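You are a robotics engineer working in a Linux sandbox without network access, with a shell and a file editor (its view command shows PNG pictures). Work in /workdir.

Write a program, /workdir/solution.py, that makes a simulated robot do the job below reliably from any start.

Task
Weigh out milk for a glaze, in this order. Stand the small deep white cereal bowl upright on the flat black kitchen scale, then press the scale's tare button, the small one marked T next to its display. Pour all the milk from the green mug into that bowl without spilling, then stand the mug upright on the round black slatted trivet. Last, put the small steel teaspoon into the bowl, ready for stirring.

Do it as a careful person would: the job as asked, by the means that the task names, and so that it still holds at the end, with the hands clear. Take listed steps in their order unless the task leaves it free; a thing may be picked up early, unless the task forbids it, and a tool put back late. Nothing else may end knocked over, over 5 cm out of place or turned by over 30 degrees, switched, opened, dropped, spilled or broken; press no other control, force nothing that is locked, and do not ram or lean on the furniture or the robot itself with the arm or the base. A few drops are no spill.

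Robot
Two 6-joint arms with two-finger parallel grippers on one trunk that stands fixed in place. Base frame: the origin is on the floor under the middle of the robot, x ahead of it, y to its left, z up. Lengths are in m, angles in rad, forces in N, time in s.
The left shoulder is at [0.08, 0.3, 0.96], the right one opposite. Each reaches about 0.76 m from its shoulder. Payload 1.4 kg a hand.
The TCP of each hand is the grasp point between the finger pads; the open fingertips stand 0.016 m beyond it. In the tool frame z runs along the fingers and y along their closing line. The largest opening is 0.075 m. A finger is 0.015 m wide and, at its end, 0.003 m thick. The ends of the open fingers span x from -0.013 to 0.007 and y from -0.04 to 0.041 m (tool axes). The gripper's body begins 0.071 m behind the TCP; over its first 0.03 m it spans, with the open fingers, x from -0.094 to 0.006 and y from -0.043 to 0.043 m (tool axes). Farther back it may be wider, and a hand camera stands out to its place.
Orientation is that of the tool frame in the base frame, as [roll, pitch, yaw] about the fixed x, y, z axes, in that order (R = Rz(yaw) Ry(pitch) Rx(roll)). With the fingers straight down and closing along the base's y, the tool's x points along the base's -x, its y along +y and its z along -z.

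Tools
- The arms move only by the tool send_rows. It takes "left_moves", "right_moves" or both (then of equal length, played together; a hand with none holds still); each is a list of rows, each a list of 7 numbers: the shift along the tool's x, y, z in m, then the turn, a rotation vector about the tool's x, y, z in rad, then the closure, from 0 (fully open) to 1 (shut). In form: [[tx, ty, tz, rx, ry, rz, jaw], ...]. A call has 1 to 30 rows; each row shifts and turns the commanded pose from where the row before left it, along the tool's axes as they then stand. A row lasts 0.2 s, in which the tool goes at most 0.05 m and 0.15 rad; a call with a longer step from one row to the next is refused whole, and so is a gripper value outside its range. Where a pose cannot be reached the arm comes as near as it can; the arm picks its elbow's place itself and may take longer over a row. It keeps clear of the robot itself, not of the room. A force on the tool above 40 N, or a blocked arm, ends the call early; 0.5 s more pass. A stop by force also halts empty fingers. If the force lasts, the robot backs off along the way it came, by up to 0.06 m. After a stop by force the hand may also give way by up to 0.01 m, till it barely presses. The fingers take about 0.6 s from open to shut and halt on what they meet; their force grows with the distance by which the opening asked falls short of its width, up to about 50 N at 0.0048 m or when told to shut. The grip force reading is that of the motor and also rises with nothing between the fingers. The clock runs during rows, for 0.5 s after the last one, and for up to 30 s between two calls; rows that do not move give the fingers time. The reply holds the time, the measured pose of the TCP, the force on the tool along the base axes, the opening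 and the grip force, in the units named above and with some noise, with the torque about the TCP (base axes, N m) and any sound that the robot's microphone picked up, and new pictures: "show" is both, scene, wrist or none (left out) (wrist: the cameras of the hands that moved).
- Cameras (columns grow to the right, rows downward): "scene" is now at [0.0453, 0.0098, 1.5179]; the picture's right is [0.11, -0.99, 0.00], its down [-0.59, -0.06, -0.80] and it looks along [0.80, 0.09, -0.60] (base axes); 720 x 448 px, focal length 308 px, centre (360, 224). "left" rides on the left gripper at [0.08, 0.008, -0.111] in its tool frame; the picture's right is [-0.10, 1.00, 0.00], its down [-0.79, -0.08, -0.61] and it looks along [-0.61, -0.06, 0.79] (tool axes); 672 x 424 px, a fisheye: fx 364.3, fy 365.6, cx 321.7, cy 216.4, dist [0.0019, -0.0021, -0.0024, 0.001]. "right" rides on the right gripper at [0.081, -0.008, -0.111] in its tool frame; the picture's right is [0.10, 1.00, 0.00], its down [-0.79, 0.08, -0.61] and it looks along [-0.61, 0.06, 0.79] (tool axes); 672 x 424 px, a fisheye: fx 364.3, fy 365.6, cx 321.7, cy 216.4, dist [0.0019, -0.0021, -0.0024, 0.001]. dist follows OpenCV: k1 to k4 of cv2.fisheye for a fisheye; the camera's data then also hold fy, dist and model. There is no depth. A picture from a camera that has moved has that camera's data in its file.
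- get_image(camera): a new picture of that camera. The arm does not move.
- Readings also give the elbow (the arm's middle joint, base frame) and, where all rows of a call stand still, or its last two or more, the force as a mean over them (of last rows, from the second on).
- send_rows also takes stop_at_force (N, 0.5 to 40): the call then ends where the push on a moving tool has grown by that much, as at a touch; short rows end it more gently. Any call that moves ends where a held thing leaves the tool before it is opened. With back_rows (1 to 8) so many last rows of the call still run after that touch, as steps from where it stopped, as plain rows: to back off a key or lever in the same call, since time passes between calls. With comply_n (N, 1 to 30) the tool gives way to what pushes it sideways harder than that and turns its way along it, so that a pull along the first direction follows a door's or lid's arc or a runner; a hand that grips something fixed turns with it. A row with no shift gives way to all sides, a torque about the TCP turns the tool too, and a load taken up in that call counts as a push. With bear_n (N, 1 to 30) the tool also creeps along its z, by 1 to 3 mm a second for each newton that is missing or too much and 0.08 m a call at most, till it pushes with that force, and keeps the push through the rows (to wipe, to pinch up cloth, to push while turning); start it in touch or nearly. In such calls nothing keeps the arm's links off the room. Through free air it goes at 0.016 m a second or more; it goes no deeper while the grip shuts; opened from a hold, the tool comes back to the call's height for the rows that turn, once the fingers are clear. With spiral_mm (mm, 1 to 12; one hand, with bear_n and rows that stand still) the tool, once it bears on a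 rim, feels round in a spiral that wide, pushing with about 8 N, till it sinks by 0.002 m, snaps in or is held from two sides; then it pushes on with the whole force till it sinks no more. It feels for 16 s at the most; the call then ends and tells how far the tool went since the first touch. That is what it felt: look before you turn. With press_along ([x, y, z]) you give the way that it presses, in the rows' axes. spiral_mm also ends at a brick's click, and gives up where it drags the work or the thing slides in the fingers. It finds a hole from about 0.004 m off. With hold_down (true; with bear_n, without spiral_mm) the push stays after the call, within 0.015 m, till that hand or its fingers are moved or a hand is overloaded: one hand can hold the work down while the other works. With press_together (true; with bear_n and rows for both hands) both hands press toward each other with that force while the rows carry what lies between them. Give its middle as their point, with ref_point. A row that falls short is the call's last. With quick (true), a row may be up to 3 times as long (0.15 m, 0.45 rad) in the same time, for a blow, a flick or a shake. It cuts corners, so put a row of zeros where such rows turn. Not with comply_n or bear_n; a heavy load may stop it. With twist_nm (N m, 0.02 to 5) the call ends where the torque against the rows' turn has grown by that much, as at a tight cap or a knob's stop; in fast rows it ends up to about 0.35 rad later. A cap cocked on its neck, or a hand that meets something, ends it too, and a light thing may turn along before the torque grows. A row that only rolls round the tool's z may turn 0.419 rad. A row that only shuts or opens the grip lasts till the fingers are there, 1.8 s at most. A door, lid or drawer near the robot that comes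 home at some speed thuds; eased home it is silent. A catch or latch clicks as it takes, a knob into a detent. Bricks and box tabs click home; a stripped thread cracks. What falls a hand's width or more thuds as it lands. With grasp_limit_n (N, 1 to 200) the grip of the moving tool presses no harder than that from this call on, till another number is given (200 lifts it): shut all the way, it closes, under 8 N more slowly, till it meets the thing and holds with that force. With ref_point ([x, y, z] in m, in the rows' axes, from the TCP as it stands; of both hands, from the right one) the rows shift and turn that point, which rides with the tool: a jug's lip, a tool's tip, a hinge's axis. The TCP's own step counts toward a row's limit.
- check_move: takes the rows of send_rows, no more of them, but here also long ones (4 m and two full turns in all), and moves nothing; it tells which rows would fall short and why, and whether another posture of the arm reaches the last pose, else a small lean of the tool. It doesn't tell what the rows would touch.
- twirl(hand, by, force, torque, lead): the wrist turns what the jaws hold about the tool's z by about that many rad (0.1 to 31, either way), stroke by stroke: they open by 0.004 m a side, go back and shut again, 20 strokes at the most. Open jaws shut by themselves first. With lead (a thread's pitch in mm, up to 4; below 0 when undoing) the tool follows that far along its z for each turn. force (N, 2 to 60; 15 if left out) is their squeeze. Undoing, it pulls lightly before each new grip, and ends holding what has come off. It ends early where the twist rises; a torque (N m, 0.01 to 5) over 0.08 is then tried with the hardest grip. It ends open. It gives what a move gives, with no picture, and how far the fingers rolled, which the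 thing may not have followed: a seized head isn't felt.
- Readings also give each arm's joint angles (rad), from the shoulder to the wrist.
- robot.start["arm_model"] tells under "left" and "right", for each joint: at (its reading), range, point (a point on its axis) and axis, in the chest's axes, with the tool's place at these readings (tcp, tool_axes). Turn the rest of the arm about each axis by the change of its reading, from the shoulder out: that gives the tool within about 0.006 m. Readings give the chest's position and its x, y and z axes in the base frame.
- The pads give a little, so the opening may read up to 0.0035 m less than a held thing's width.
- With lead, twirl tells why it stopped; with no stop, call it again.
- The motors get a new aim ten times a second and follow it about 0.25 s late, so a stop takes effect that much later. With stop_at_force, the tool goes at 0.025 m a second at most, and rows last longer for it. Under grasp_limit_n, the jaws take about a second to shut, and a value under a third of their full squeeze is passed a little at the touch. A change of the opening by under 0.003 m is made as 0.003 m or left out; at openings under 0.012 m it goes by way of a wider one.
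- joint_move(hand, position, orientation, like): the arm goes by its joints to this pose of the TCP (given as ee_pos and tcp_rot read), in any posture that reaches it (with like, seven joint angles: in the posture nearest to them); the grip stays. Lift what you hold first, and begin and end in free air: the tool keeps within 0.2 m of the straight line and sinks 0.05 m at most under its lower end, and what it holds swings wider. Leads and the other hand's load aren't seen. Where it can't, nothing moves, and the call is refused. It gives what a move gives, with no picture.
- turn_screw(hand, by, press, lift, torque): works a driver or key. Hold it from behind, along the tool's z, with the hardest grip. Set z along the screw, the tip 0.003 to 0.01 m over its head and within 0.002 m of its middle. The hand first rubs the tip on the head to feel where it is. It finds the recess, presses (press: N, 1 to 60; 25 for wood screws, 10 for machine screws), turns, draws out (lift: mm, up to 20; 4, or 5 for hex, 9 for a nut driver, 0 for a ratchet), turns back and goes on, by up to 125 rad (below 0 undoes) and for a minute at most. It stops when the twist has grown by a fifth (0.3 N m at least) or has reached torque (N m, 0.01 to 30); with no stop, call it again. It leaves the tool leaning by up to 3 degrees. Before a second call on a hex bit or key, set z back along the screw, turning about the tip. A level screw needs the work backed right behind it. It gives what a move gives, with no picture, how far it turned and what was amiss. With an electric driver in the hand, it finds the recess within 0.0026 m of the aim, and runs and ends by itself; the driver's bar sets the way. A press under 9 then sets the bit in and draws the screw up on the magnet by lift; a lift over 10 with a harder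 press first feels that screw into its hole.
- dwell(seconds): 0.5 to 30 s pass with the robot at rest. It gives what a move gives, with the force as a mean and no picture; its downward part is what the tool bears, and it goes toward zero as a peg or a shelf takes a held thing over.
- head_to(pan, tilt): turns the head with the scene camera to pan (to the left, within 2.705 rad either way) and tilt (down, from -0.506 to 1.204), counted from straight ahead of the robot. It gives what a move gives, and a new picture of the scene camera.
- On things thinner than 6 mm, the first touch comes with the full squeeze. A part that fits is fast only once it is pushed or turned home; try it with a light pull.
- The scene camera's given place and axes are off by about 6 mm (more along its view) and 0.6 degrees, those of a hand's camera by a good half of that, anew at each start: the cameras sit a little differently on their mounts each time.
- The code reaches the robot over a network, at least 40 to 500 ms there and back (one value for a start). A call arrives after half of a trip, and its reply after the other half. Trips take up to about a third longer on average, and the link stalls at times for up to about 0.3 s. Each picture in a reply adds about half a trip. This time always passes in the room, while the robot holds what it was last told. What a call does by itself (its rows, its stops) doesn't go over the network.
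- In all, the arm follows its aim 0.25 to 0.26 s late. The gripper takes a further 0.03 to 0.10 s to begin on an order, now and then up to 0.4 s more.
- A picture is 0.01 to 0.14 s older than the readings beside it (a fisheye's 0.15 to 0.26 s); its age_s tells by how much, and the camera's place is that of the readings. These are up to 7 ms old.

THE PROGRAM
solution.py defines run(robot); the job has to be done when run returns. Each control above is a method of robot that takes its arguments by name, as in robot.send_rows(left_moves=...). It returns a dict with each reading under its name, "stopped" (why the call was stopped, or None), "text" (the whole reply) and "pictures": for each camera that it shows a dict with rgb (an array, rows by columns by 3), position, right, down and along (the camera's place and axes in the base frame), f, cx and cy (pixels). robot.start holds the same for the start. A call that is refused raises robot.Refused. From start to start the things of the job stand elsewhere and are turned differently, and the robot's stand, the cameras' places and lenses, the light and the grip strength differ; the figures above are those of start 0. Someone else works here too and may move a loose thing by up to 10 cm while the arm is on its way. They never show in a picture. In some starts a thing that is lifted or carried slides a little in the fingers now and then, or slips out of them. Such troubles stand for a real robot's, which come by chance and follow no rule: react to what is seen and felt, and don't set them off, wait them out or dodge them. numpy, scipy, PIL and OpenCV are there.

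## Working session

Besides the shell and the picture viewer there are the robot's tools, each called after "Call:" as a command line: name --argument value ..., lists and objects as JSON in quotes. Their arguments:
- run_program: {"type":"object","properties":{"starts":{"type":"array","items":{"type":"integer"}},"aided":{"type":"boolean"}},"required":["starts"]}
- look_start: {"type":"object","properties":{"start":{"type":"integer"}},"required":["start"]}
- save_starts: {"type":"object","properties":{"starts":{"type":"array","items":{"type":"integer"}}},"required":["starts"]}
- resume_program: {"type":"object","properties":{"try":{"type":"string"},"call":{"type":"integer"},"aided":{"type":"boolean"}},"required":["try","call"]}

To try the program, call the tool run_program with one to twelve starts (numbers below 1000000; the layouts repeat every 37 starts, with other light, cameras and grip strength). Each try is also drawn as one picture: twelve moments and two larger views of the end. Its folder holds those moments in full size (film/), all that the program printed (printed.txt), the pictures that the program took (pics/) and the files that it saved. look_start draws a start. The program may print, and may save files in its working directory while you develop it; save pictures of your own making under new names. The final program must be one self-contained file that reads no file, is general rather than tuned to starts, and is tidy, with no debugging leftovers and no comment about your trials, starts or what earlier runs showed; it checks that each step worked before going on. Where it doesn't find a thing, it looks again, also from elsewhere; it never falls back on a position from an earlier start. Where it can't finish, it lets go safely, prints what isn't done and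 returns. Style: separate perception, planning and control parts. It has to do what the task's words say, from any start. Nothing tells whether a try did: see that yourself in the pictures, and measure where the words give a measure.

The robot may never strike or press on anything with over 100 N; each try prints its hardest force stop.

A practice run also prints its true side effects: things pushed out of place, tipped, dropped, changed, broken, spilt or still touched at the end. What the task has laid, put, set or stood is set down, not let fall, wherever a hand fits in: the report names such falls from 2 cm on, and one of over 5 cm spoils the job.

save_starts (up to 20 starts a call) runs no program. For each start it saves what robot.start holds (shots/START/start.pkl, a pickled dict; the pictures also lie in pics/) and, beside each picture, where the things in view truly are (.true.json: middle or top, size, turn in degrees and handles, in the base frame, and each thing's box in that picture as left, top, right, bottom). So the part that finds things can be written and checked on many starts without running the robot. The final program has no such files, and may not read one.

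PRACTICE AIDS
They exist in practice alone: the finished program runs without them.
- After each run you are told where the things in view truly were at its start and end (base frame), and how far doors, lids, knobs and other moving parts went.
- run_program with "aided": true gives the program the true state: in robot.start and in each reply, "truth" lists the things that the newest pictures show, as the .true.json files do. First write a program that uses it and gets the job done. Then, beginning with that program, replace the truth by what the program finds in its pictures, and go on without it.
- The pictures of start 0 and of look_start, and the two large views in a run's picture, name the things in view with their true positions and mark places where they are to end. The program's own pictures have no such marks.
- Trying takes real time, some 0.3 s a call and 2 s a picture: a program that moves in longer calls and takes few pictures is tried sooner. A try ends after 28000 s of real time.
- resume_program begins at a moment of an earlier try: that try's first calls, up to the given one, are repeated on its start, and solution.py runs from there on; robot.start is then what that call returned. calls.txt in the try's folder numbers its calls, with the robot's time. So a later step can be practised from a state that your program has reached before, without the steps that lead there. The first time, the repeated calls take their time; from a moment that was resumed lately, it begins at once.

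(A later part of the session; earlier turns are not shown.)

Call:
run_program --starts '[14,7]' --aided true

```text
start 14: the program ran to its end; ended at 72 s after 37 calls; force stops 0; side effects: none; picture: runs/006_start14/film.png
truly, at the start (base frame, m): cereal bowl middle [0.627, 0.37, 0.914], turned -12.0 degrees; kitchen scale middle [0.674, 0.14, 0.889], turned -95.0 degrees; kitchen scale tare button middle [0.584, 0.092, 0.899], slid to -0.0 (shut 0.0, open 0.002); mug middle [0.732, -0.111, 0.927], turned 12.0 degrees; trivet middle [0.551, -0.23, 0.889], turned 0.0 degrees; teaspoon middle [0.491, 0.18, 0.887], turned 90.0 degrees
truly, at the end (base frame, m): cereal bowl middle [0.627, 0.37, 0.914], turned -12.0 degrees; kitchen scale middle [0.674, 0.14, 0.889], turned -95.0 degrees; kitchen scale tare button middle [0.584, 0.092, 0.899], slid to -0.0 (shut 0.0, open 0.002); mug middle [0.732, -0.111, 0.927], turned 12.0 degrees; trivet middle [0.551, -0.23, 0.889], turned 0.0 degrees; teaspoon middle [0.491, 0.18, 0.887], turned 90.0 degrees
truly, parts that move: kitchen scale tare button slides from 0 (shut) to 2 (open) mm: -0 at the start, -0 to -0 on the way, -0 at the end; cutlery drawer slides from 0 (shut) to 400 (open) mm: 0 at the start, 0 to 0 on the way, 0 at the end
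scale True
bowl True
mug True
trivet True
l scale lag [1.1 0.6 0.2] 0 [1.1 0.6 0.2] innov [ 0.2 -0.8 -1.1] [-8.6  2.3  1.4] {'s': 1.0, 'b': 1.0, 'm': 0.79, 't': 0.65}
l bowl lag [-1.6  1.3  2.9] 4 [-0.6 -0.8 -1.9] innov [-0.4 -0.6 -0.5] [5.7 3.5 1.1] {'s': 1.0, 'b': 1.0, 'm': None, 't': None}
l scale lag [-3.1  1.9 -4.3] 2 [-0.2  0.1 -1.9] innov [ 0.  -0.1 -0.1] [-0.3 -1.2 -0.9] {'s': 0.99, 'b': None, 'm': None, 't': 0.67}
l scale lag [-1.7 -1.1  1.1] 1 [-1.2 -0.9 -0. ] innov [-0.1 -0.1 -0.2] [-0.9 -3.7  0. ] {'s': 1.0, 'b': None, 'm': None, 't': None}
 mount [-0.1 -0.1 -0.2] [ 2.6 -0.7 -3.8] joints [-0.1 -0.3 -0.1 -0.7 -0.5 -0.9] tool [ 0.2 -0.2  0.5] [ 3.  -0.4 -1.8]
r scale lag [-1.3  0.5 -0.6] 0 [-1.3  0.5 -0.6] innov [-1.3  1.6 -0.4] [  2.5  -9.2 -11.9] {'s': 0.85, 'b': 0.09, 'm': None, 't': None}
r mug lag [-3.2 -0.5 -9.9] 4 [-1.3  0.3  2.2] innov [ 0.6  0.1 -0.1] [-0.4  0.8  3.8] {'s': 0.92, 'b': 1.0, 'm': 0.82, 't': 1.0}
r trivet lag [-0.1 -0.7 -0.8] 0 [-0.1 -0.7 -0.8] innov [ 0.4 -0.  -0. ] [0.3 2.4 2. ] {'s': 1.0, 'b': None, 'm': 0.9, 't': 1.0}
r mug lag [ 4.2 -0.1  2. ] 3 [-1.5  0.5  0.4] innov [ 0.  -0.2 -0.1] [-0.1  0.1  0.4] {'s': 0.98, 'b': None, 'm': 0.88, 't': None}
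 mount [-0.2  0.  -0.1] [-0.3 -0.4  5.5] joints [-1.  -0.3 -0.   0.9 -0.5 -0. ] tool [0.3 0.2 0. ] [ 1.8 -0.3 -2.2]
err [array([ 2.2, -6.9]), array([ 4.8, -6.1]), array([ 0.2, -7.3]), array([-2.1, -5.8])]

start 7: the program ran to its end; ended at 56 s after 36 calls; force stops 0; side effects: none; picture: runs/006_start7/film.png
truly, at the start (base frame, m): cereal bowl middle [0.685, 0.355, 0.914], turned 6.0 degrees; kitchen scale middle [0.68, 0.135, 0.889], turned -90.0 degrees; kitchen scale tare button middle [0.594, 0.08, 0.899], slid to -0.0 (shut 0.0, open 0.002); mug middle [0.641, -0.026, 0.927], turned -158.0 degrees; trivet middle [0.714, -0.228, 0.889], turned -180.0 degrees; teaspoon middle [0.523, 0.307, 0.887], turned -115.0 degrees
truly, at the end (base frame, m): cereal bowl middle [0.685, 0.355, 0.914], turned 6.0 degrees; kitchen scale middle [0.68, 0.135, 0.889], turned -90.0 degrees; kitchen scale tare button middle [0.594, 0.08, 0.899], slid to -0.0 (shut 0.0, open 0.002); mug middle [0.641, -0.026, 0.927], turned -158.0 degrees; trivet middle [0.714, -0.228, 0.889], turned -180.0 degrees; teaspoon middle [0.523, 0.307, 0.887], turned -115.0 degrees
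truly, parts that move: kitchen scale tare button slides from 0 (shut) to 2 (open) mm: -0 at the start, -0 to -0 on the way, -0 at the end; cutlery drawer slides from 0 (shut) to 400 (open) mm: 0 at the start, 0 to 0 on the way, 0 at the end
scale True
bowl True
mug True
trivet True
l scale lag [3.4 0.5 2.9] 4 [-0.2 -0.5  2.6] innov [ 0.6  2.1 -0. ] [-4.7  3.4 -5.9] {'s': 1.0, 'b': 1.0, 'm': 0.79, 't': 0.37}
l bowl lag [-2.3 -0.3  0.5] 3 [ 0.7  0.1 -1.3] innov [-0.3  0.4  0.3] [-3.  -7.4 -0.4] {'s': 1.0, 'b': 1.0, 'm': None, 't': None}
l scale lag [ 0.4 -0.3 -5.2] 1 [-0.5  0.5 -0.4] innov [ 0.2  0.4 -0.4] [-2.3  1.3 -3.3] {'s': 0.99, 'b': 0.95, 'm': 0.97, 't': None}
l scale lag [-0.1 -1.2  2.7] 1 [ 0.4  0.6 -1.3] innov [0.2 0.2 0.2] [-1.5 -1.  -1. ] {'s': 1.0, 'b': None, 'm': None, 't': None}
 mount [-0.  -0.1 -0.3] [-0.5  1.8 10. ] joints [-0.  -0.3  0.8  1.5 -0.   0.2] tool [-0.1  0.1 -0. ] [ 3.  -0.6 -0. ]
r scale lag [ 1.3 -0.9  0.2] 0 [ 1.3 -0.9  0.2] innov [-0.6  1.5  0.4] [-9.5 -4.4 -5.9] {'s': 0.94, 'b': 1.0, 'm': 0.93, 't': None}
r mug lag [-1.2  0.8 -2.3] 3 [-0.8 -0.2  0.7] innov [0.1 0.  0.1] [0.6 1.  1.3] {'s': 0.64, 'b': 1.0, 'm': 0.72, 't': None}
r trivet lag [-0.8  0.4 -0.4] 0 [-0.8  0.4 -0.4] innov [ 0.3 -0.3  0.1] [-3.9  1.9  0.6] {'s': None, 'b': None, 'm': None, 't': 0.85}
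r mug lag [ 1.3 -1.8 -0.1] 1 [ 0.3 -0.1  0. ] innov [ 0.   0.2 -0.1] [ 3.3 -0.3 -0.4] {'s': 0.87, 'b': 1.0, 'm': 0.9, 't': 0.87}
 mount [-0.2  0.1  0.3] [-0.4  3.9  1.7] joints [-0.  -0.7  1.   1.2 -0.5 -0.1] tool [-0.2 -0.1  0.1] [ 3.6 -1.4 -0.3]
err [array([-7.6,  1.2]), array([-7.4,  2. ]), array([-8.3,  0.7]), array([-9.1,  1.3])]
```

```bash
cd /workdir; ls; ls src dev runs; wc -l src/*.py; cat solution.py
```

```text
dev
pics
runs
shots
solution.py
src
start0
dev:
__pycache__
ba.py
calib.py
errm.py
exp.py
fing.py
h.py
harn.py
kin.py
mk.sh
mont.py
ortho.py
sol.py
t_scene.py
tab.py
vis.py

runs:
003_start4
004_start4
005_start4
006_start14
006_start7

src:
a_base.py
b_see.py
d_plan.py
e_ctl.py
  225 src/a_base.py
  371 src/b_see.py
   74 src/d_plan.py
  144 src/e_ctl.py
  814 total
import sys
sys.path.insert(0,'/workdir/dev')
from harn import *
def run(robot):
    robot=Rec(robot)
    try:
        link=Link(robot); B=Belief({a:Kinematics(robot.start,a) for a in('left','right')}); arms={a:Arm(a,link,B) for a in B.kinematics}
        for arm in arms.values():
            arm.swing(arm.plan.parking()); arm.sync()
        pic=B.take(link.call('head_to',pan=0.05,tilt=0.78),'scene'); names=['scale','bowl','mug','trivet']
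        for n in names: print(n,B.locate(pic,n,(.42,.95,-.55,.65),step=.012 if n=='scale' else .008))
        for a,views in (('left',[('scale',60,0,0),('bowl',65,-15,-50),('scale',45,15,40),('scale',70,-10,-80)]),('right',[('scale',50,0,0),('mug',55,20,-50),('trivet',65,0,50),('mug',45,-10,0)])):
            arm=arms[a]
            for n,pi,sw,ro in views:
                v=arm.plan.viewpoint(B.thing(n).p,rad(pi),rad(sw),rad(ro))
                if v is None: print('no view'); continue
                arm.swing(v); e0=v.twist_to(arm.pose); n0=len(robot.log); arm.settle(v); e1=v.twist_to(arm.pose); n1=len(robot.log)
                pic=B.take(link.call('get_image',camera=a),a); B.fit_fingers(pic); before=arm.pose; s=B.fit_hand(pic,names); d=before.twist_to(arm.pose)
                print(a[0],n,'lag',mm(e0[3:]),n1-n0,mm(e1[3:]),'innov',dg(d[:3]),mm(d[3:]),{k[0]:v and round(float(v),2) for k,v in s.items()})
                cv2.imwrite(f'o{n1}.png',overlay(B,pic,names+['fingers']))
            print(' mount',dg(B.mean[B.block[a+' camera']][:3]),mm(B.mean[B.block[a+' camera']][3:]),'joints',dg(B.mean[B.block[a]][:6]),'tool',dg(B.mean[B.block[a]][9:12]),mm(B.mean[B.block[a]][12:]))
            arm.swing(arm.plan.parking())
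        print('err',[mm(B.thing(n).p-tpose(robot.truth[NM[n]]).p)[:2] for n in names])
    finally: robot.save()
```

```bash
cd /workdir; cat src/a_base.py src/b_see.py
```

```text
import cv2
import numpy as np
from scipy.spatial.transform import Rotation

rad = np.radians
UP = np.array([0.0, 0.0, 1.0])

# Sizes of the things (m). A thing's frame lies in the middle of its foot.
TABLE_Z = 0.88
BOWL_R, BOWL_H = 0.075, 0.068
BOWL_WALL = np.array([[0.030, 0.0], [0.053, 0.018], [0.063, 0.032], [0.070, 0.050], [0.075, 0.068]])
SCALE_W, SCALE_D, SCALE_H = 0.169, 0.2195, 0.018
DISPLAY_AT, DISPLAY_W, DISPLAY_D = np.array([0.0, -0.0856, SCALE_H]), 0.0604, 0.025
BUTTON = np.array([0.055, -0.0858, 0.021])
MUG_R, MUG_H = 0.039, 0.095
MUG_HANDLE = np.array([[0.043, 0, 0.077], [0.052, 0, 0.083], [0.061, 0, 0.080], [0.068, 0, 0.071],
                       [0.072, 0, 0.058], [0.070, 0, 0.045], [0.064, 0, 0.034], [0.055, 0, 0.024],
                       [0.045, 0, 0.019]])
TRIVET_R, TRIVET_H = 0.090, 0.018

# The hand, in tool axes.
FULL_OPENING = 0.075
FINGERTIP = np.array([-0.002, 0.0, 0.017])


class Failure(Exception):
    """A step cannot be finished."""


# ======================================================================================
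# Geometry
# ======================================================================================

def norm(v):
    return float(np.linalg.norm(v))


def unit(v):
    return np.asarray(v, float) / norm(v)


def wrap(angle):
    return (angle + np.pi) % (2 * np.pi) - np.pi


def turn(vector):
    return Rotation.from_rotvec(vector).as_matrix()


def turn_of(matrix):
    return Rotation.from_matrix(matrix).as_rotvec()


def heading(angle):
    return np.array([np.cos(angle), np.sin(angle), 0.0])


def azimuth(v):
    return float(np.arctan2(v[1], v[0]))


def arc(radius, z, start, end, count, closed=False):
    a = np.linspace(start, end, count, endpoint=not closed)
    return np.column_stack([radius * np.cos(a), radius * np.sin(a), np.full(count, z)])


def circle(radius, z, count):
    return arc(radius, z, 0, 2 * np.pi, count, closed=True)


def spread(points, count, closed=True):
    """Evenly spaced points along a polyline."""
    points = np.vstack([points, points[:1]]) if closed else np.asarray(points)
    s = np.r_[0, np.cumsum(np.linalg.norm(np.diff(points, axis=0), axis=1))]
    t = (np.arange(count) + 0.5) / count * s[-1]
    return np.column_stack([np.interp(t, s, column) for column in points.T])


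def rounded_rectangle(width, depth, corner, z):
    signs = [(1, 1), (-1, 1), (-1, -1), (1, -1)]
    return np.vstack([arc(corner, z, k * np.pi / 2, (k + 1) * np.pi / 2, 7)
                      + [sx * (width / 2 - corner), sy * (depth / 2 - corner), 0]
                      for k, (sx, sy) in enumerate(signs)])


class Pose:
    """A rigid transform. Twists are six numbers in base axes: a turn, then a shift."""

    def __init__(self, p, R=None):
        self.p = np.array(p, float)
        self.R = np.eye(3) if R is None else np.array(R, float)

    def __matmul__(self, other):
        if isinstance(other, Pose):
            return Pose(self.p + self.R @ other.p, self.R @ other.R)
        return np.asarray(other) @ self.R.T + self.p

    def inverse(self):
        return Pose(-self.R.T @ self.p, self.R.T)

    def shifted(self, shift):
        return Pose(self.p + shift, self.R)

    def turned(self, vector, about):
        Q = turn(vector)
        return Pose(about + Q @ (self.p - about), Q @ self.R)

    def twisted(self, twist):
        return Pose(self.p + twist[3:], turn(twist[:3]) @ self.R)

    def twist_to(self, other):
        return np.r_[turn_of(other.R @ self.R.T), other.p - self.p]

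    def toward(self, other, share):
        return self.twisted(share * self.twist_to(other))

    @property
    def yaw(self):
        return azimuth(self.R[:, 0])

    @property
    def tilt(self):
        return float(np.arccos(np.clip(self.R[2, 2], -1, 1)))


def upright(p, yaw=0.0):
    return Pose(p, turn(UP * yaw))


def tool_at(p, bearing, pitch, roll=0.0, point=(0, 0, 0)):
    """The tool pose with `point` (tool axes) at p and the fingers along `bearing`, `pitch`
    below level. With no roll they close sideways and the camera hangs below them."""
    z = np.cos(pitch) * heading(bearing) - np.sin(pitch) * UP
    y = heading(bearing + np.pi / 2)
    R = np.column_stack([np.cross(y, z), y, z]) @ turn([0, 0, roll])
    return Pose(p - R @ np.asarray(point, float), R)


class Kinematics:
    """Closed-form model of one arm, with its measures taken from the robot's own arm model."""

    MOVING = [0, 1, 3, 4, 5, 6]

    def __init__(self, start, side):
        model = start["arm_model"][side]
        at, points, self.limits = (np.array(model[key])[self.MOVING] for key in ("at", "point", "range"))
        self.sign = 1 if side == "left" else -1
        self.base = np.array(start["chest position"]) + [points[0, 0], points[0, 1], points[1, 2]]
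        upper, fore = points[2] - points[1], points[3] - points[2]
        self.offset = norm((points[1] - points[0])[:2])
        self.upper, self.fore = norm(upper), norm(fore)
        self.straight = at[2] - np.arccos(unit(upper) @ unit(fore))
        in_tool = (points - model["tcp"]) @ np.array(model["tool_axes"]).T
        self.wrist = np.array([in_tool[5, 0], 0.0, in_tool[4, 2]])
        self.link = in_tool[4, 2] - in_tool[3, 2]

    def chain(self, q):
        """Shoulder, elbow, wrist joint and wrist centre, then the tool's pose."""
        out = heading(-self.sign * q[0])
        pitch = q[1] + q[2] + q[3]

        def leaning(angle):
            return np.sin(angle) * out + np.cos(angle) * UP

        joints = self.base + np.cumsum([self.offset * out, self.upper * leaning(q[1]),
                                        self.fore * leaning(q[1] + q[2] - self.straight),
                                        self.link * leaning(pitch)], axis=0)
        swing, roll = self.sign * (q[4] - np.pi / 2), -self.sign * q[5]
        z = np.cos(swing) * leaning(pitch) + np.sin(swing) * np.array([-out[1], out[0], 0.0])
        x = leaning(pitch + np.pi / 2)
        y = np.cross(z, x)
        c, s = np.cos(roll), np.sin(roll)
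        R = np.column_stack([c * x + s * y, c * y - s * x, z])
        return joints, Pose(joints[3] - R @ self.wrist, R)

    def pose(self, q):
        return self.chain(q)[1]

    def solve(self, pose):
        """The joint angles, and how much farther the arm could stretch (below 0: out of reach)."""
        centre = pose @ self.wrist - self.base
        bearing = azimuth(centre)
        out, side = heading(bearing), heading(bearing + np.pi / 2)
        z = pose.R[:, 2]
        pitch = wrap(np.arctan2(z @ out, z[2]) - np.pi / 2) + np.pi / 2
        swing = np.arcsin(np.clip(z @ side, -1, 1))
        r = centre @ out - self.offset - self.link * np.sin(pitch)
        h = centre[2] - self.link * np.cos(pitch)
        span = np.hypot(r, h)
        bend = np.arccos(np.clip((span ** 2 - self.upper ** 2 - self.fore ** 2)
                                 / (2 * self.upper * self.fore), -1, 1))
        lift = np.arctan2(r, h) - np.arctan2(self.fore * np.sin(bend), self.upper + self.fore * np.cos(bend))
        x = np.cos(pitch) * out - np.sin(pitch) * UP
        roll = np.arctan2(z @ np.cross(x, pose.R[:, 0]), pose.R[:, 0] @ x)
        q = np.array([-self.sign * bearing, lift, bend + self.straight, pitch - lift - bend - self.straight,
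                      np.pi / 2 + self.sign * swing, -self.sign * roll])
        return q, self.upper + self.fore - span

    def room(self, q):
        """The least angle that is left to a joint's end."""
        return min(np.min(q - self.limits[:, 0]), np.min(self.limits[:, 1] - q))

    def jacobian(self, q):
        joints, tool = self.chain(q)
        out = heading(-self.sign * q[0])
        side = np.array([-out[1], out[0], 0.0])
        pitch = q[1] + q[2] + q[3]
        axes = np.array([-self.sign * UP, side, side, side,
                         self.sign * (np.sin(pitch) * UP - np.cos(pitch) * out), -self.sign * tool.R[:, 2]])
        origins = np.vstack([self.base, joints, joints[3]])
        return np.vstack([axes.T, np.cross(axes, tool.p - origins).T])

    def bearing(self, p):
        return azimuth(p - self.base)

    def distance(self, p):
        return norm((p - self.base)[:2])


def read_pose(reply, side):
    return Pose(reply[side + "_ee_pos"], Rotation.from_euler("xyz", reply[side + "_tcp_rot"]).as_matrix())


def read_joints(reply, side):
    return np.array(reply[side + "_joint angles"])[Kinematics.MOVING]


# ======================================================================================
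# Perception
# ======================================================================================

class Camera:
    """A pinhole or fisheye camera; the pose's axes are right, down and along."""

    def __init__(self, data, pose=None):
        self.data = data
        if pose is None:
            u, _, vt = np.linalg.svd(np.column_stack([data["right"], data["down"], data["along"]]))
            pose = Pose(data["position"], u @ vt)
        self.pose = pose
        self.focal = np.array([data["f"], data.get("fy", data["f"])])
        self.fisheye = data.get("model") == "fisheye"
        self.centre = np.array([data["cx"], data["cy"]]) - (0.0 if self.fisheye else 0.5)

    def at(self, pose):
        return Camera(self.data, pose)

    def project(self, points):
        v = (points - self.pose.p) @ self.pose.R
        if not self.fisheye:
            return v[..., :2] / np.maximum(v[..., 2:], 0.02) * self.focal + self.centre
        r = np.maximum(np.hypot(v[..., 0], v[..., 1]), 1e-9)
        angle = np.arctan2(r, v[..., 2])
        bent = angle * np.polyval([*self.data["dist"][::-1], 1.0], np.minimum(angle, 1.3) ** 2)
        return v[..., :2] * (bent / r)[..., None] * self.focal + self.centre

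    def pixels_per_metre(self, points):
        return self.focal[0] / np.linalg.norm(points - self.pose.p, axis=-1)


class Picture:
    """A picture with the readings beside it, and maps in which each kind of thing stands out."""

    def __init__(self, reply, source):
        self.reply, self.source = reply, source
        self.nominal = Camera(reply["pictures"][source])
        self.rgb = cv2.GaussianBlur(reply["pictures"][source]["rgb"].astype(np.float32), (0, 0), 0.8)
        red, green, blue = cv2.split(np.log(self.rgb + 12))
        self.maps = {"grey": blue - 1.15 * red, "dark": -0.6 * red, "white": 1.5 * blue - red,
                     "green": 2 * green - 2.3 * red, "bright": 0.6 * green}
        self.free = np.ones(red.shape, np.float32)
        self.camera = self.nominal

    def hide(self, hulls):
        """Leave out of account what lies within these point sets (in pixels)."""
        covered = np.zeros(self.free.shape, np.uint8)
        for pixels in hulls:
            cv2.fillConvexPoly(covered, cv2.convexHull(np.clip(pixels, -3000, 3000).astype(np.int32)), 1)
        self.free = 1.0 - cv2.dilate(covered, np.ones((7, 7), np.uint8)).astype(np.float32)

    def sees(self, pixels):
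        return sample(self.free, pixels, cv2.BORDER_CONSTANT) > 0.99

    def contrast(self, kind, pixels, normals, gap):
        """How much more of this kind the inside of each outline point shows than the outside."""
        inner, outer = pixels - gap * normals, pixels + gap * normals
        step = sample(self.maps[kind], inner) - sample(self.maps[kind], outer)
        return np.clip(step, -0.6, 0.6) * (self.sees(inner) & self.sees(outer))

    def edges(self, kind, pixels, normals, reach):
        """Along each normal, the distance to the best edge within `reach` pixels, and whether there is one."""
        offsets = np.arange(-reach - 4, reach + 4.01, 0.5)
        line = pixels[:, None] + normals[:, None] * offsets[:, None]
        values, seen = sample(self.maps[kind], line), self.sees(line)
        steps = (values[:, 4:-12] - values[:, 12:-4]) * (seen[:, 4:-12] & seen[:, 12:-4])
        offsets = offsets[8:-8]
        best = np.argmax(steps * (1 - 0.3 * (offsets / reach) ** 2), axis=1)
        rows = np.arange(len(pixels))
        colours = sample(self.rgb, line)[rows[:, None], best[:, None] + np.arange(2, 15)]
        span = colours[:, 0] - colours[:, -1]
        mix = np.einsum("nkc,nc->nk", colours - colours[:, -1:], span) / (np.sum(span ** 2, 1)[:, None] + 1e-6)
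        return offsets[best] + 0.5 * (np.clip(mix, 0, 1).sum(1) - 6.5), steps[rows, best] > 0.15


def sample(image, pixels, border=cv2.BORDER_REPLICATE):
    grid = np.ascontiguousarray(pixels, np.float32).reshape(-1, pixels.shape[-2], 2)
    values = cv2.remap(image, grid, None, cv2.INTER_LINEAR, borderMode=border)
    return values.reshape(pixels.shape[:-1] + image.shape[2:])


class Outline:
    """A closed curve on a thing, the kind of map that is high inside it, and how far the visible
    edge lies outside it (for the middle line of a round bar)."""

    def __init__(self, points, kind, swell=0.0, used=None):
        self.points, self.kind, self.swell = points, kind, swell
        self.used = np.ones(len(points), bool) if used is None else used

    def seen(self, camera, points):
        """Pixels and outward normals, given the curve's points in the base frame."""
        pixels = camera.project(points)
        along = np.roll(pixels, -1, axis=-2) - np.roll(pixels, 1, axis=-2)
        normals = along[..., ::-1] * [1, -1] / (np.linalg.norm(along, axis=-1, keepdims=True) + 1e-9)
        outward = np.sum(normals * (pixels - pixels.mean(-2, keepdims=True)), axis=(-1, -2), keepdims=True)
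        normals = normals * np.sign(outward)
        return pixels + normals * self.swell * camera.pixels_per_metre(points)[..., None], normals


def outlines(name, eye):
    """The outlines of a thing in its own frame, as they show from `eye` (in that frame)."""
    if name == "scale":
        plate = rounded_rectangle(SCALE_W - 0.002, SCALE_D - 0.002, 0.019, SCALE_H - 0.001)
        display = rounded_rectangle(DISPLAY_W, DISPLAY_D, 0.0005, 0.0) + DISPLAY_AT
        return [Outline(spread(plate, 80), "grey", 0.001), Outline(spread(display, 28), "bright")]
    if name == "trivet":
        return [Outline(circle(TRIVET_R - 0.004, TRIVET_H - 0.0035, 64), "grey", 0.004)]
    if name == "bowl":
        return [Outline(circle(BOWL_R - 0.002, BOWL_H - 0.0005, 64), "white", 0.002)]
    facing = azimuth(eye)
    half = np.arccos(MUG_R / max(norm(eye[:2]), 1.05 * MUG_R))
    foot = arc(MUG_R - 0.003, 0.002, facing - half, facing + half, 21)
    wall = arc(MUG_R, 0.008, facing - half, facing + half, 2)
    rim = arc(MUG_R + 0.0003, MUG_H, facing + half, facing - half, 21)
    return [Outline(spread(np.vstack([foot, wall[1:], rim, wall[:1]]), 72), "green")]


def finger_outlines(opening):
    """The fingers as their own camera sees them, in tool axes."""
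    loop = spread(FINGER_EDGE, 44) + [0, opening / 2, 0]
    return [Outline(loop * [1, sign, 1], "dark", used=loop[:, 2] > -0.042) for sign in (1, -1)]


FINGER_EDGE = 0.001 * np.array([[3, 24.5, -50], [3, 21, -40], [3, 12.6, -20], [3, 8.6, -10], [3, 6.2, 0],
                                [3, 3.7, 14], [3, 2.5, 17.5], [2, 0, 17.5], [-13, 0, 12], [-23, 0, 0],
                                [-35, 0, -20], [-46, 0, -36], [-50, 0, -50]])


class Belief:
    """A Kalman filter over where the things are and how far the cameras and hands lie from where
    they are read. Every picture corrects all of it, by the edges of the things in view."""

    RESTING = [1e-4, 1e-4, 0.2, 0.02, 0.02, 2e-4]
    HELD = [0.12, 0.12, 0.12, 0.006, 0.006, 0.006]
    DRIFT = np.array([0.004] * 3 + [0.0013] * 3)

    def __init__(self, kinematics):
        self.kinematics = kinematics
        spreads = {"scene": [0.011] * 3 + [0.007] * 3}
        for side in kinematics:
            spreads[side] = [0.022] * 6 + [0.04] * 3 + [0.015] * 3 + [0.003] * 3
            spreads[side + " drift"] = self.DRIFT
            spreads[side + " camera"] = [0.007] * 3 + [0.004] * 3
        spreads.update({name: self.RESTING for name in ("scale", "bowl", "mug", "trivet")})
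        ends = np.cumsum([len(s) for s in spreads.values()])
        self.block = {name: slice(end - len(s), end) for (name, s), end in zip(spreads.items(), ends)}
        self.mean = np.zeros(ends[-1])
        self.cov = np.diag(np.concatenate(list(spreads.values())) ** 2)
        self.anchor = {}
        self.last_joints = {}

    # ---- what is believed

    def knows(self, name):
        return name in self.anchor

    def thing(self, name):
        return self.anchor[name].twisted(self.mean[self.block[name]])

    def put(self, name, pose, spreads=RESTING):
        """Start a thing's estimate afresh."""
        block = self.block[name]
        self.anchor[name] = pose
        self.mean[block] = self.cov[block, :] = self.cov[:, block] = 0
        self.cov[block, block] = np.diag(np.square(spreads))

    def forget(self, name):
        self.anchor.pop(name, None)

    def drift_kept(self, side, q):
        """The share of the hand's unexplained error at the last picture that still holds at q."""
        last = self.last_joints.get(side)
        return 0.0 if last is None else np.exp(-norm(q - last) ** 2 / 0.6)

    def hand_errors(self, side, q, R):
        """The matrix that takes the state to the twist from a hand's reading to its true pose."""
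        J = self.kinematics[side].jacobian(q)
        matrix = np.zeros((6, len(self.mean)))
        matrix[:, self.block[side]] = np.hstack([J, -J[:, 1:4] * J[5, 1:4], np.kron(np.eye(2), R)])
        matrix[:, self.block[side + " drift"]] = np.eye(6) * self.drift_kept(side, q)
        return matrix

    def hand(self, side, q, read):
        return read.twisted(self.hand_errors(side, q, read.R) @ self.mean)

    def camera(self, picture):
        """The true camera of a picture, and how its twist depends on the state: by way of
        its mount, and by way of the hand that carries it."""
        side, pose = picture.source, picture.nominal.pose
        by_mount, by_hand = np.zeros((2, 6, len(self.mean)))
        by_mount[:, self.block["scene" if side == "scene" else side + " camera"]] = np.kron(np.eye(2), pose.R)
        pose = pose.twisted(by_mount @ self.mean)
        if side != "scene":
            q, read = read_joints(picture.reply, side), read_pose(picture.reply, side)
            pose = self.hand(side, q, read) @ read.inverse() @ pose
            by_hand = self.hand_errors(side, q, read.R)
            by_hand[3:] += np.cross(by_hand[:3].T, pose.p - read.p).T
        return picture.nominal.at(pose), by_mount, by_hand

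    def picture_hand(self, picture, side):
        return self.hand(side, read_joints(picture.reply, side), read_pose(picture.reply, side))

    # ---- taking in a picture

    def take(self, reply, source):
        """Wrap a new picture, and mask the robot's own parts in it."""
        picture = Picture(reply, source)
        if source != "scene":
            q, block = read_joints(reply, source), self.block[source + " drift"]
            kept = self.drift_kept(source, q)
            self.mean[block] *= kept
            self.cov[block, :] *= kept
            self.cov[:, block] *= kept
            self.cov[block, block] += np.diag((1.02 - kept ** 2) * self.DRIFT ** 2)
            self.last_joints[source] = q
        self.mask_robot(picture)
        return picture

    def mask_robot(self, picture):
        picture.camera = camera = self.camera(picture)[0]
        ball = np.vstack([np.eye(3), -np.eye(3)])
        finger = np.vstack([spread(FINGER_EDGE, 40), [[0.004, 0.027, -0.054], [0.004, 0.026, -0.07]]])
        body = np.array([[x, y, z] for x in (-0.094, 0.006) for y in (-0.06, 0.06) for z in (-0.066, -0.085)])
        parts = []
        for side in self.kinematics if picture.source == "scene" else [picture.source]:
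            hand = self.picture_hand(picture, side)
            shift = [0, picture.reply[side + "_opening"] / 2, 0]
            parts += [hand @ ((finger + shift) * [1, sign, 1]) for sign in (1, -1)] + [hand @ body]
            if picture.source == "scene":
                joints = self.kinematics[side].chain(read_joints(picture.reply, side))[0]
                joints = np.vstack([joints, hand @ [[-0.044, 0, -0.1], [0.085, 0, -0.115]]])
                parts += [np.vstack([a + r * ball, b + r * ball])
                          for a, b, r in zip(joints, joints[1:], (0.06, 0.06, 0.055, 0.045, 0.022))]
        picture.hide([camera.project(part) for part in parts])

    def curves(self, picture, name):
        """A thing's outlines, or the fingers', each with its points in the base frame."""
        if name == "fingers":
            hand = self.picture_hand(picture, picture.source)
            return [(o, hand @ o.points) for o in finger_outlines(picture.reply[picture.source + "_opening"])]
        pose = self.thing(name)
        return [(o, pose @ o.points) for o in outlines(name, pose.inverse() @ picture.camera.pose.p)]

    def measure(self, picture, name, reach):
        """Edge misfits (in standard deviations) with their gradients, and the number of points in view."""
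        camera, by_mount, by_hand = self.camera(picture)
        picture.camera = camera
        misfits, gradients, in_view = [], [], 0
        for outline, points in self.curves(picture, name):
            pixels, normals = outline.seen(camera, points)
            offsets, found = picture.edges(outline.kind, pixels, normals, reach)
            visible = outline.used & picture.sees(pixels - 3 * normals) & picture.sees(pixels + 3 * normals)
            in_view += visible.sum()
            keep = found & visible
            if not keep.any():
                continue
            points, normals = points[keep], normals[keep]
            moves = camera.project(points + 1e-5 * np.eye(3)[:, None]) - camera.project(points)
            g = np.einsum("knc,nc->nk", moves, normals) / 1e-5
            rows = -np.hstack([np.cross(points - camera.pose.p, g), g])
            rows = rows @ (by_mount if name == "fingers" else by_mount + by_hand)
            if name != "fingers":
                rows[:, self.block[name]] += np.hstack([np.cross(points - self.thing(name).p, g), g])
            model_error = 0.0002 if name == "fingers" else 0.0006
            deviation = np.hypot(0.5, model_error * camera.pixels_per_metre(points))
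            misfits.append(offsets[keep] / deviation)
            gradients.append(rows / deviation[:, None])
        return np.concatenate(misfits + [[]]), np.vstack(gradients + [np.zeros((0, len(self.mean)))]), in_view

    def support(self, picture, name):
        """The share of a thing's visible outline that lies on edges, or None if too little is in view."""
        misfits, _, in_view = self.measure(picture, name, 3)
        return np.sum(np.abs(misfits) < 2) / in_view if in_view >= 20 else None

    def align(self, picture, names, by, block):
        """Turn the camera, by way of one block of the state, until the outlines lie near their edges."""
        camera = picture.camera
        curves = [(o, *o.seen(camera, points)) for name in names for o, points in self.curves(picture, name)]
        deviation = np.sqrt(np.trace(by[:3] @ self.cov @ by[:3].T) / 3 + np.trace(by[3:] @ self.cov @ by[3:].T) / 0.06)
        steps = np.arange(0, min(2.5 * deviation, 0.14), 0.01)
        steps = np.r_[-steps[:0:-1], steps]
        turns = [camera.pose.R @ [a, b, 0] for a in steps for b in steps]
        scores = np.zeros(len(turns))
        for (outline, pixels, normals), points in zip(curves, (p for n in names for _, p in self.curves(picture, n))):
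            rays = points - camera.pose.p
            moved = camera.project(points - np.cross(np.array(turns)[:, None], rays)) - camera.project(points)
            scores += picture.contrast(outline.kind, pixels + moved, normals, 4) @ outline.used
        self.mean[block] += np.linalg.lstsq(by[:, block], np.r_[turns[np.argmax(scores)], 0, 0, 0], rcond=None)[0]

    def fit(self, picture, names, reaches=(10, 6, 3, 3), align=None):
        """One filter update from the edges of these things. Those that do not lie where they were
        believed to are left out; returns the support of each."""
        prior, information = self.mean.copy(), np.linalg.inv(self.cov)
        supports, names = {}, list(names)
        while names:
            if align:
                self.align(picture, names, *align)
            for reach in reaches:
                parts = [self.measure(picture, name, reach) for name in names]
                misfit, H = np.concatenate([p[0] for p in parts]), np.vstack([p[1] for p in parts])
                step = np.zeros(len(prior))
                for width in (reach, reach / 2, reach / 3):
                    weight = 0.2 / (1 + ((misfit - H @ step) / width) ** 2)
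                    normal = information + H.T @ (H * weight[:, None])
                    step = np.linalg.solve(normal, H.T @ (weight * misfit) - information @ (self.mean - prior))
                self.mean += step
            supports.update({name: self.support(picture, name) for name in names})
            worst = min(names, key=lambda name: -1 if supports[name] is None else supports[name])
            if (supports[worst] or 0) >= 0.5:
                self.cov = np.linalg.inv(normal)
                self.cov = (self.cov + self.cov.T) / 2
                break
            names = [name for name in names if name != worst and supports[name] is not None]
            self.mean = prior.copy()
        picture.camera = self.camera(picture)[0]
        return supports

    def fit_fingers(self, picture):
        """Learn how a hand's camera sits on its mount from the fingers in its picture."""
        picture.hide([])
        block = self.block[picture.source + " camera"]
        self.fit(picture, ["fingers"], align=(self.camera(picture)[1], slice(block.start, block.start + 6)))
        self.mask_robot(picture)

    def fit_hand(self, picture, names):
        """Learn where a hand truly is from things whose places are known."""
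        block = self.block[picture.source + " drift"]
        return self.fit(picture, names, (14, 10, 6, 3, 3), align=(self.camera(picture)[2], block))

    def search(self, picture, name, region, z=TABLE_Z, step=0.008):
        """The upright poses within a region (x from, x to, y from, y to) at which a thing's outlines
        show best, the best one first."""
        camera = picture.camera
        xs, ys = np.arange(region[0], region[1], step), np.arange(region[2], region[3], step)
        places = np.array([[x, y, z] for x in xs for y in ys])
        middle = places.mean(0)
        gap = max(2.0, 0.7 * step * camera.pixels_per_metre(middle))
        eye = camera.pose.p - places
        if name == "scale":
            yaws = [np.full(len(places), a) for a in np.arange(0, 2 * np.pi, rad(10))]
        else:
            yaws = [np.arctan2(eye[:, 1], eye[:, 0])]
        scores = np.zeros((len(yaws), len(places)))
        for score, yaw in zip(scores, yaws):
            c, s = np.cos(yaw)[:, None], np.sin(yaw)[:, None]
            for outline in outlines(name, np.array([norm((camera.pose.p - middle)[:2]), 0, eye[0, 2]])):
                x, y, h = outline.points[::2].T
                points = places[:, None] + np.stack([c * x - s * y, s * x + c * y, h + 0 * c], axis=-1)
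                kind = "dark" if name == "trivet" else outline.kind
                score += picture.contrast(kind, *outline.seen(camera, points), gap).sum(1)
        best, poses = scores.max(0), []
        for _ in range(3):
            k = np.argmax(best)
            poses.append(upright(places[k], yaws[np.argmax(scores[:, k])][k] if name == "scale" else 0.0))
            best = np.where(np.linalg.norm(places - places[k], axis=1) < 0.04, -np.inf, best)
        return poses

    def locate(self, picture, name, region, z=TABLE_Z, step=0.008):
        """Find a thing anew within a region. Nothing changes if it does not show there."""
        before = self.mean.copy(), self.cov.copy(), dict(self.anchor)
        for pose in self.search(picture, name, region, z, step):
            self.put(name, pose)
            if (self.fit(picture, [name])[name] or 0) >= 0.6:
                return True
            self.mean, self.cov, self.anchor = before[0].copy(), before[1].copy(), dict(before[2])
        picture.camera = self.camera(picture)[0]
        return False
```

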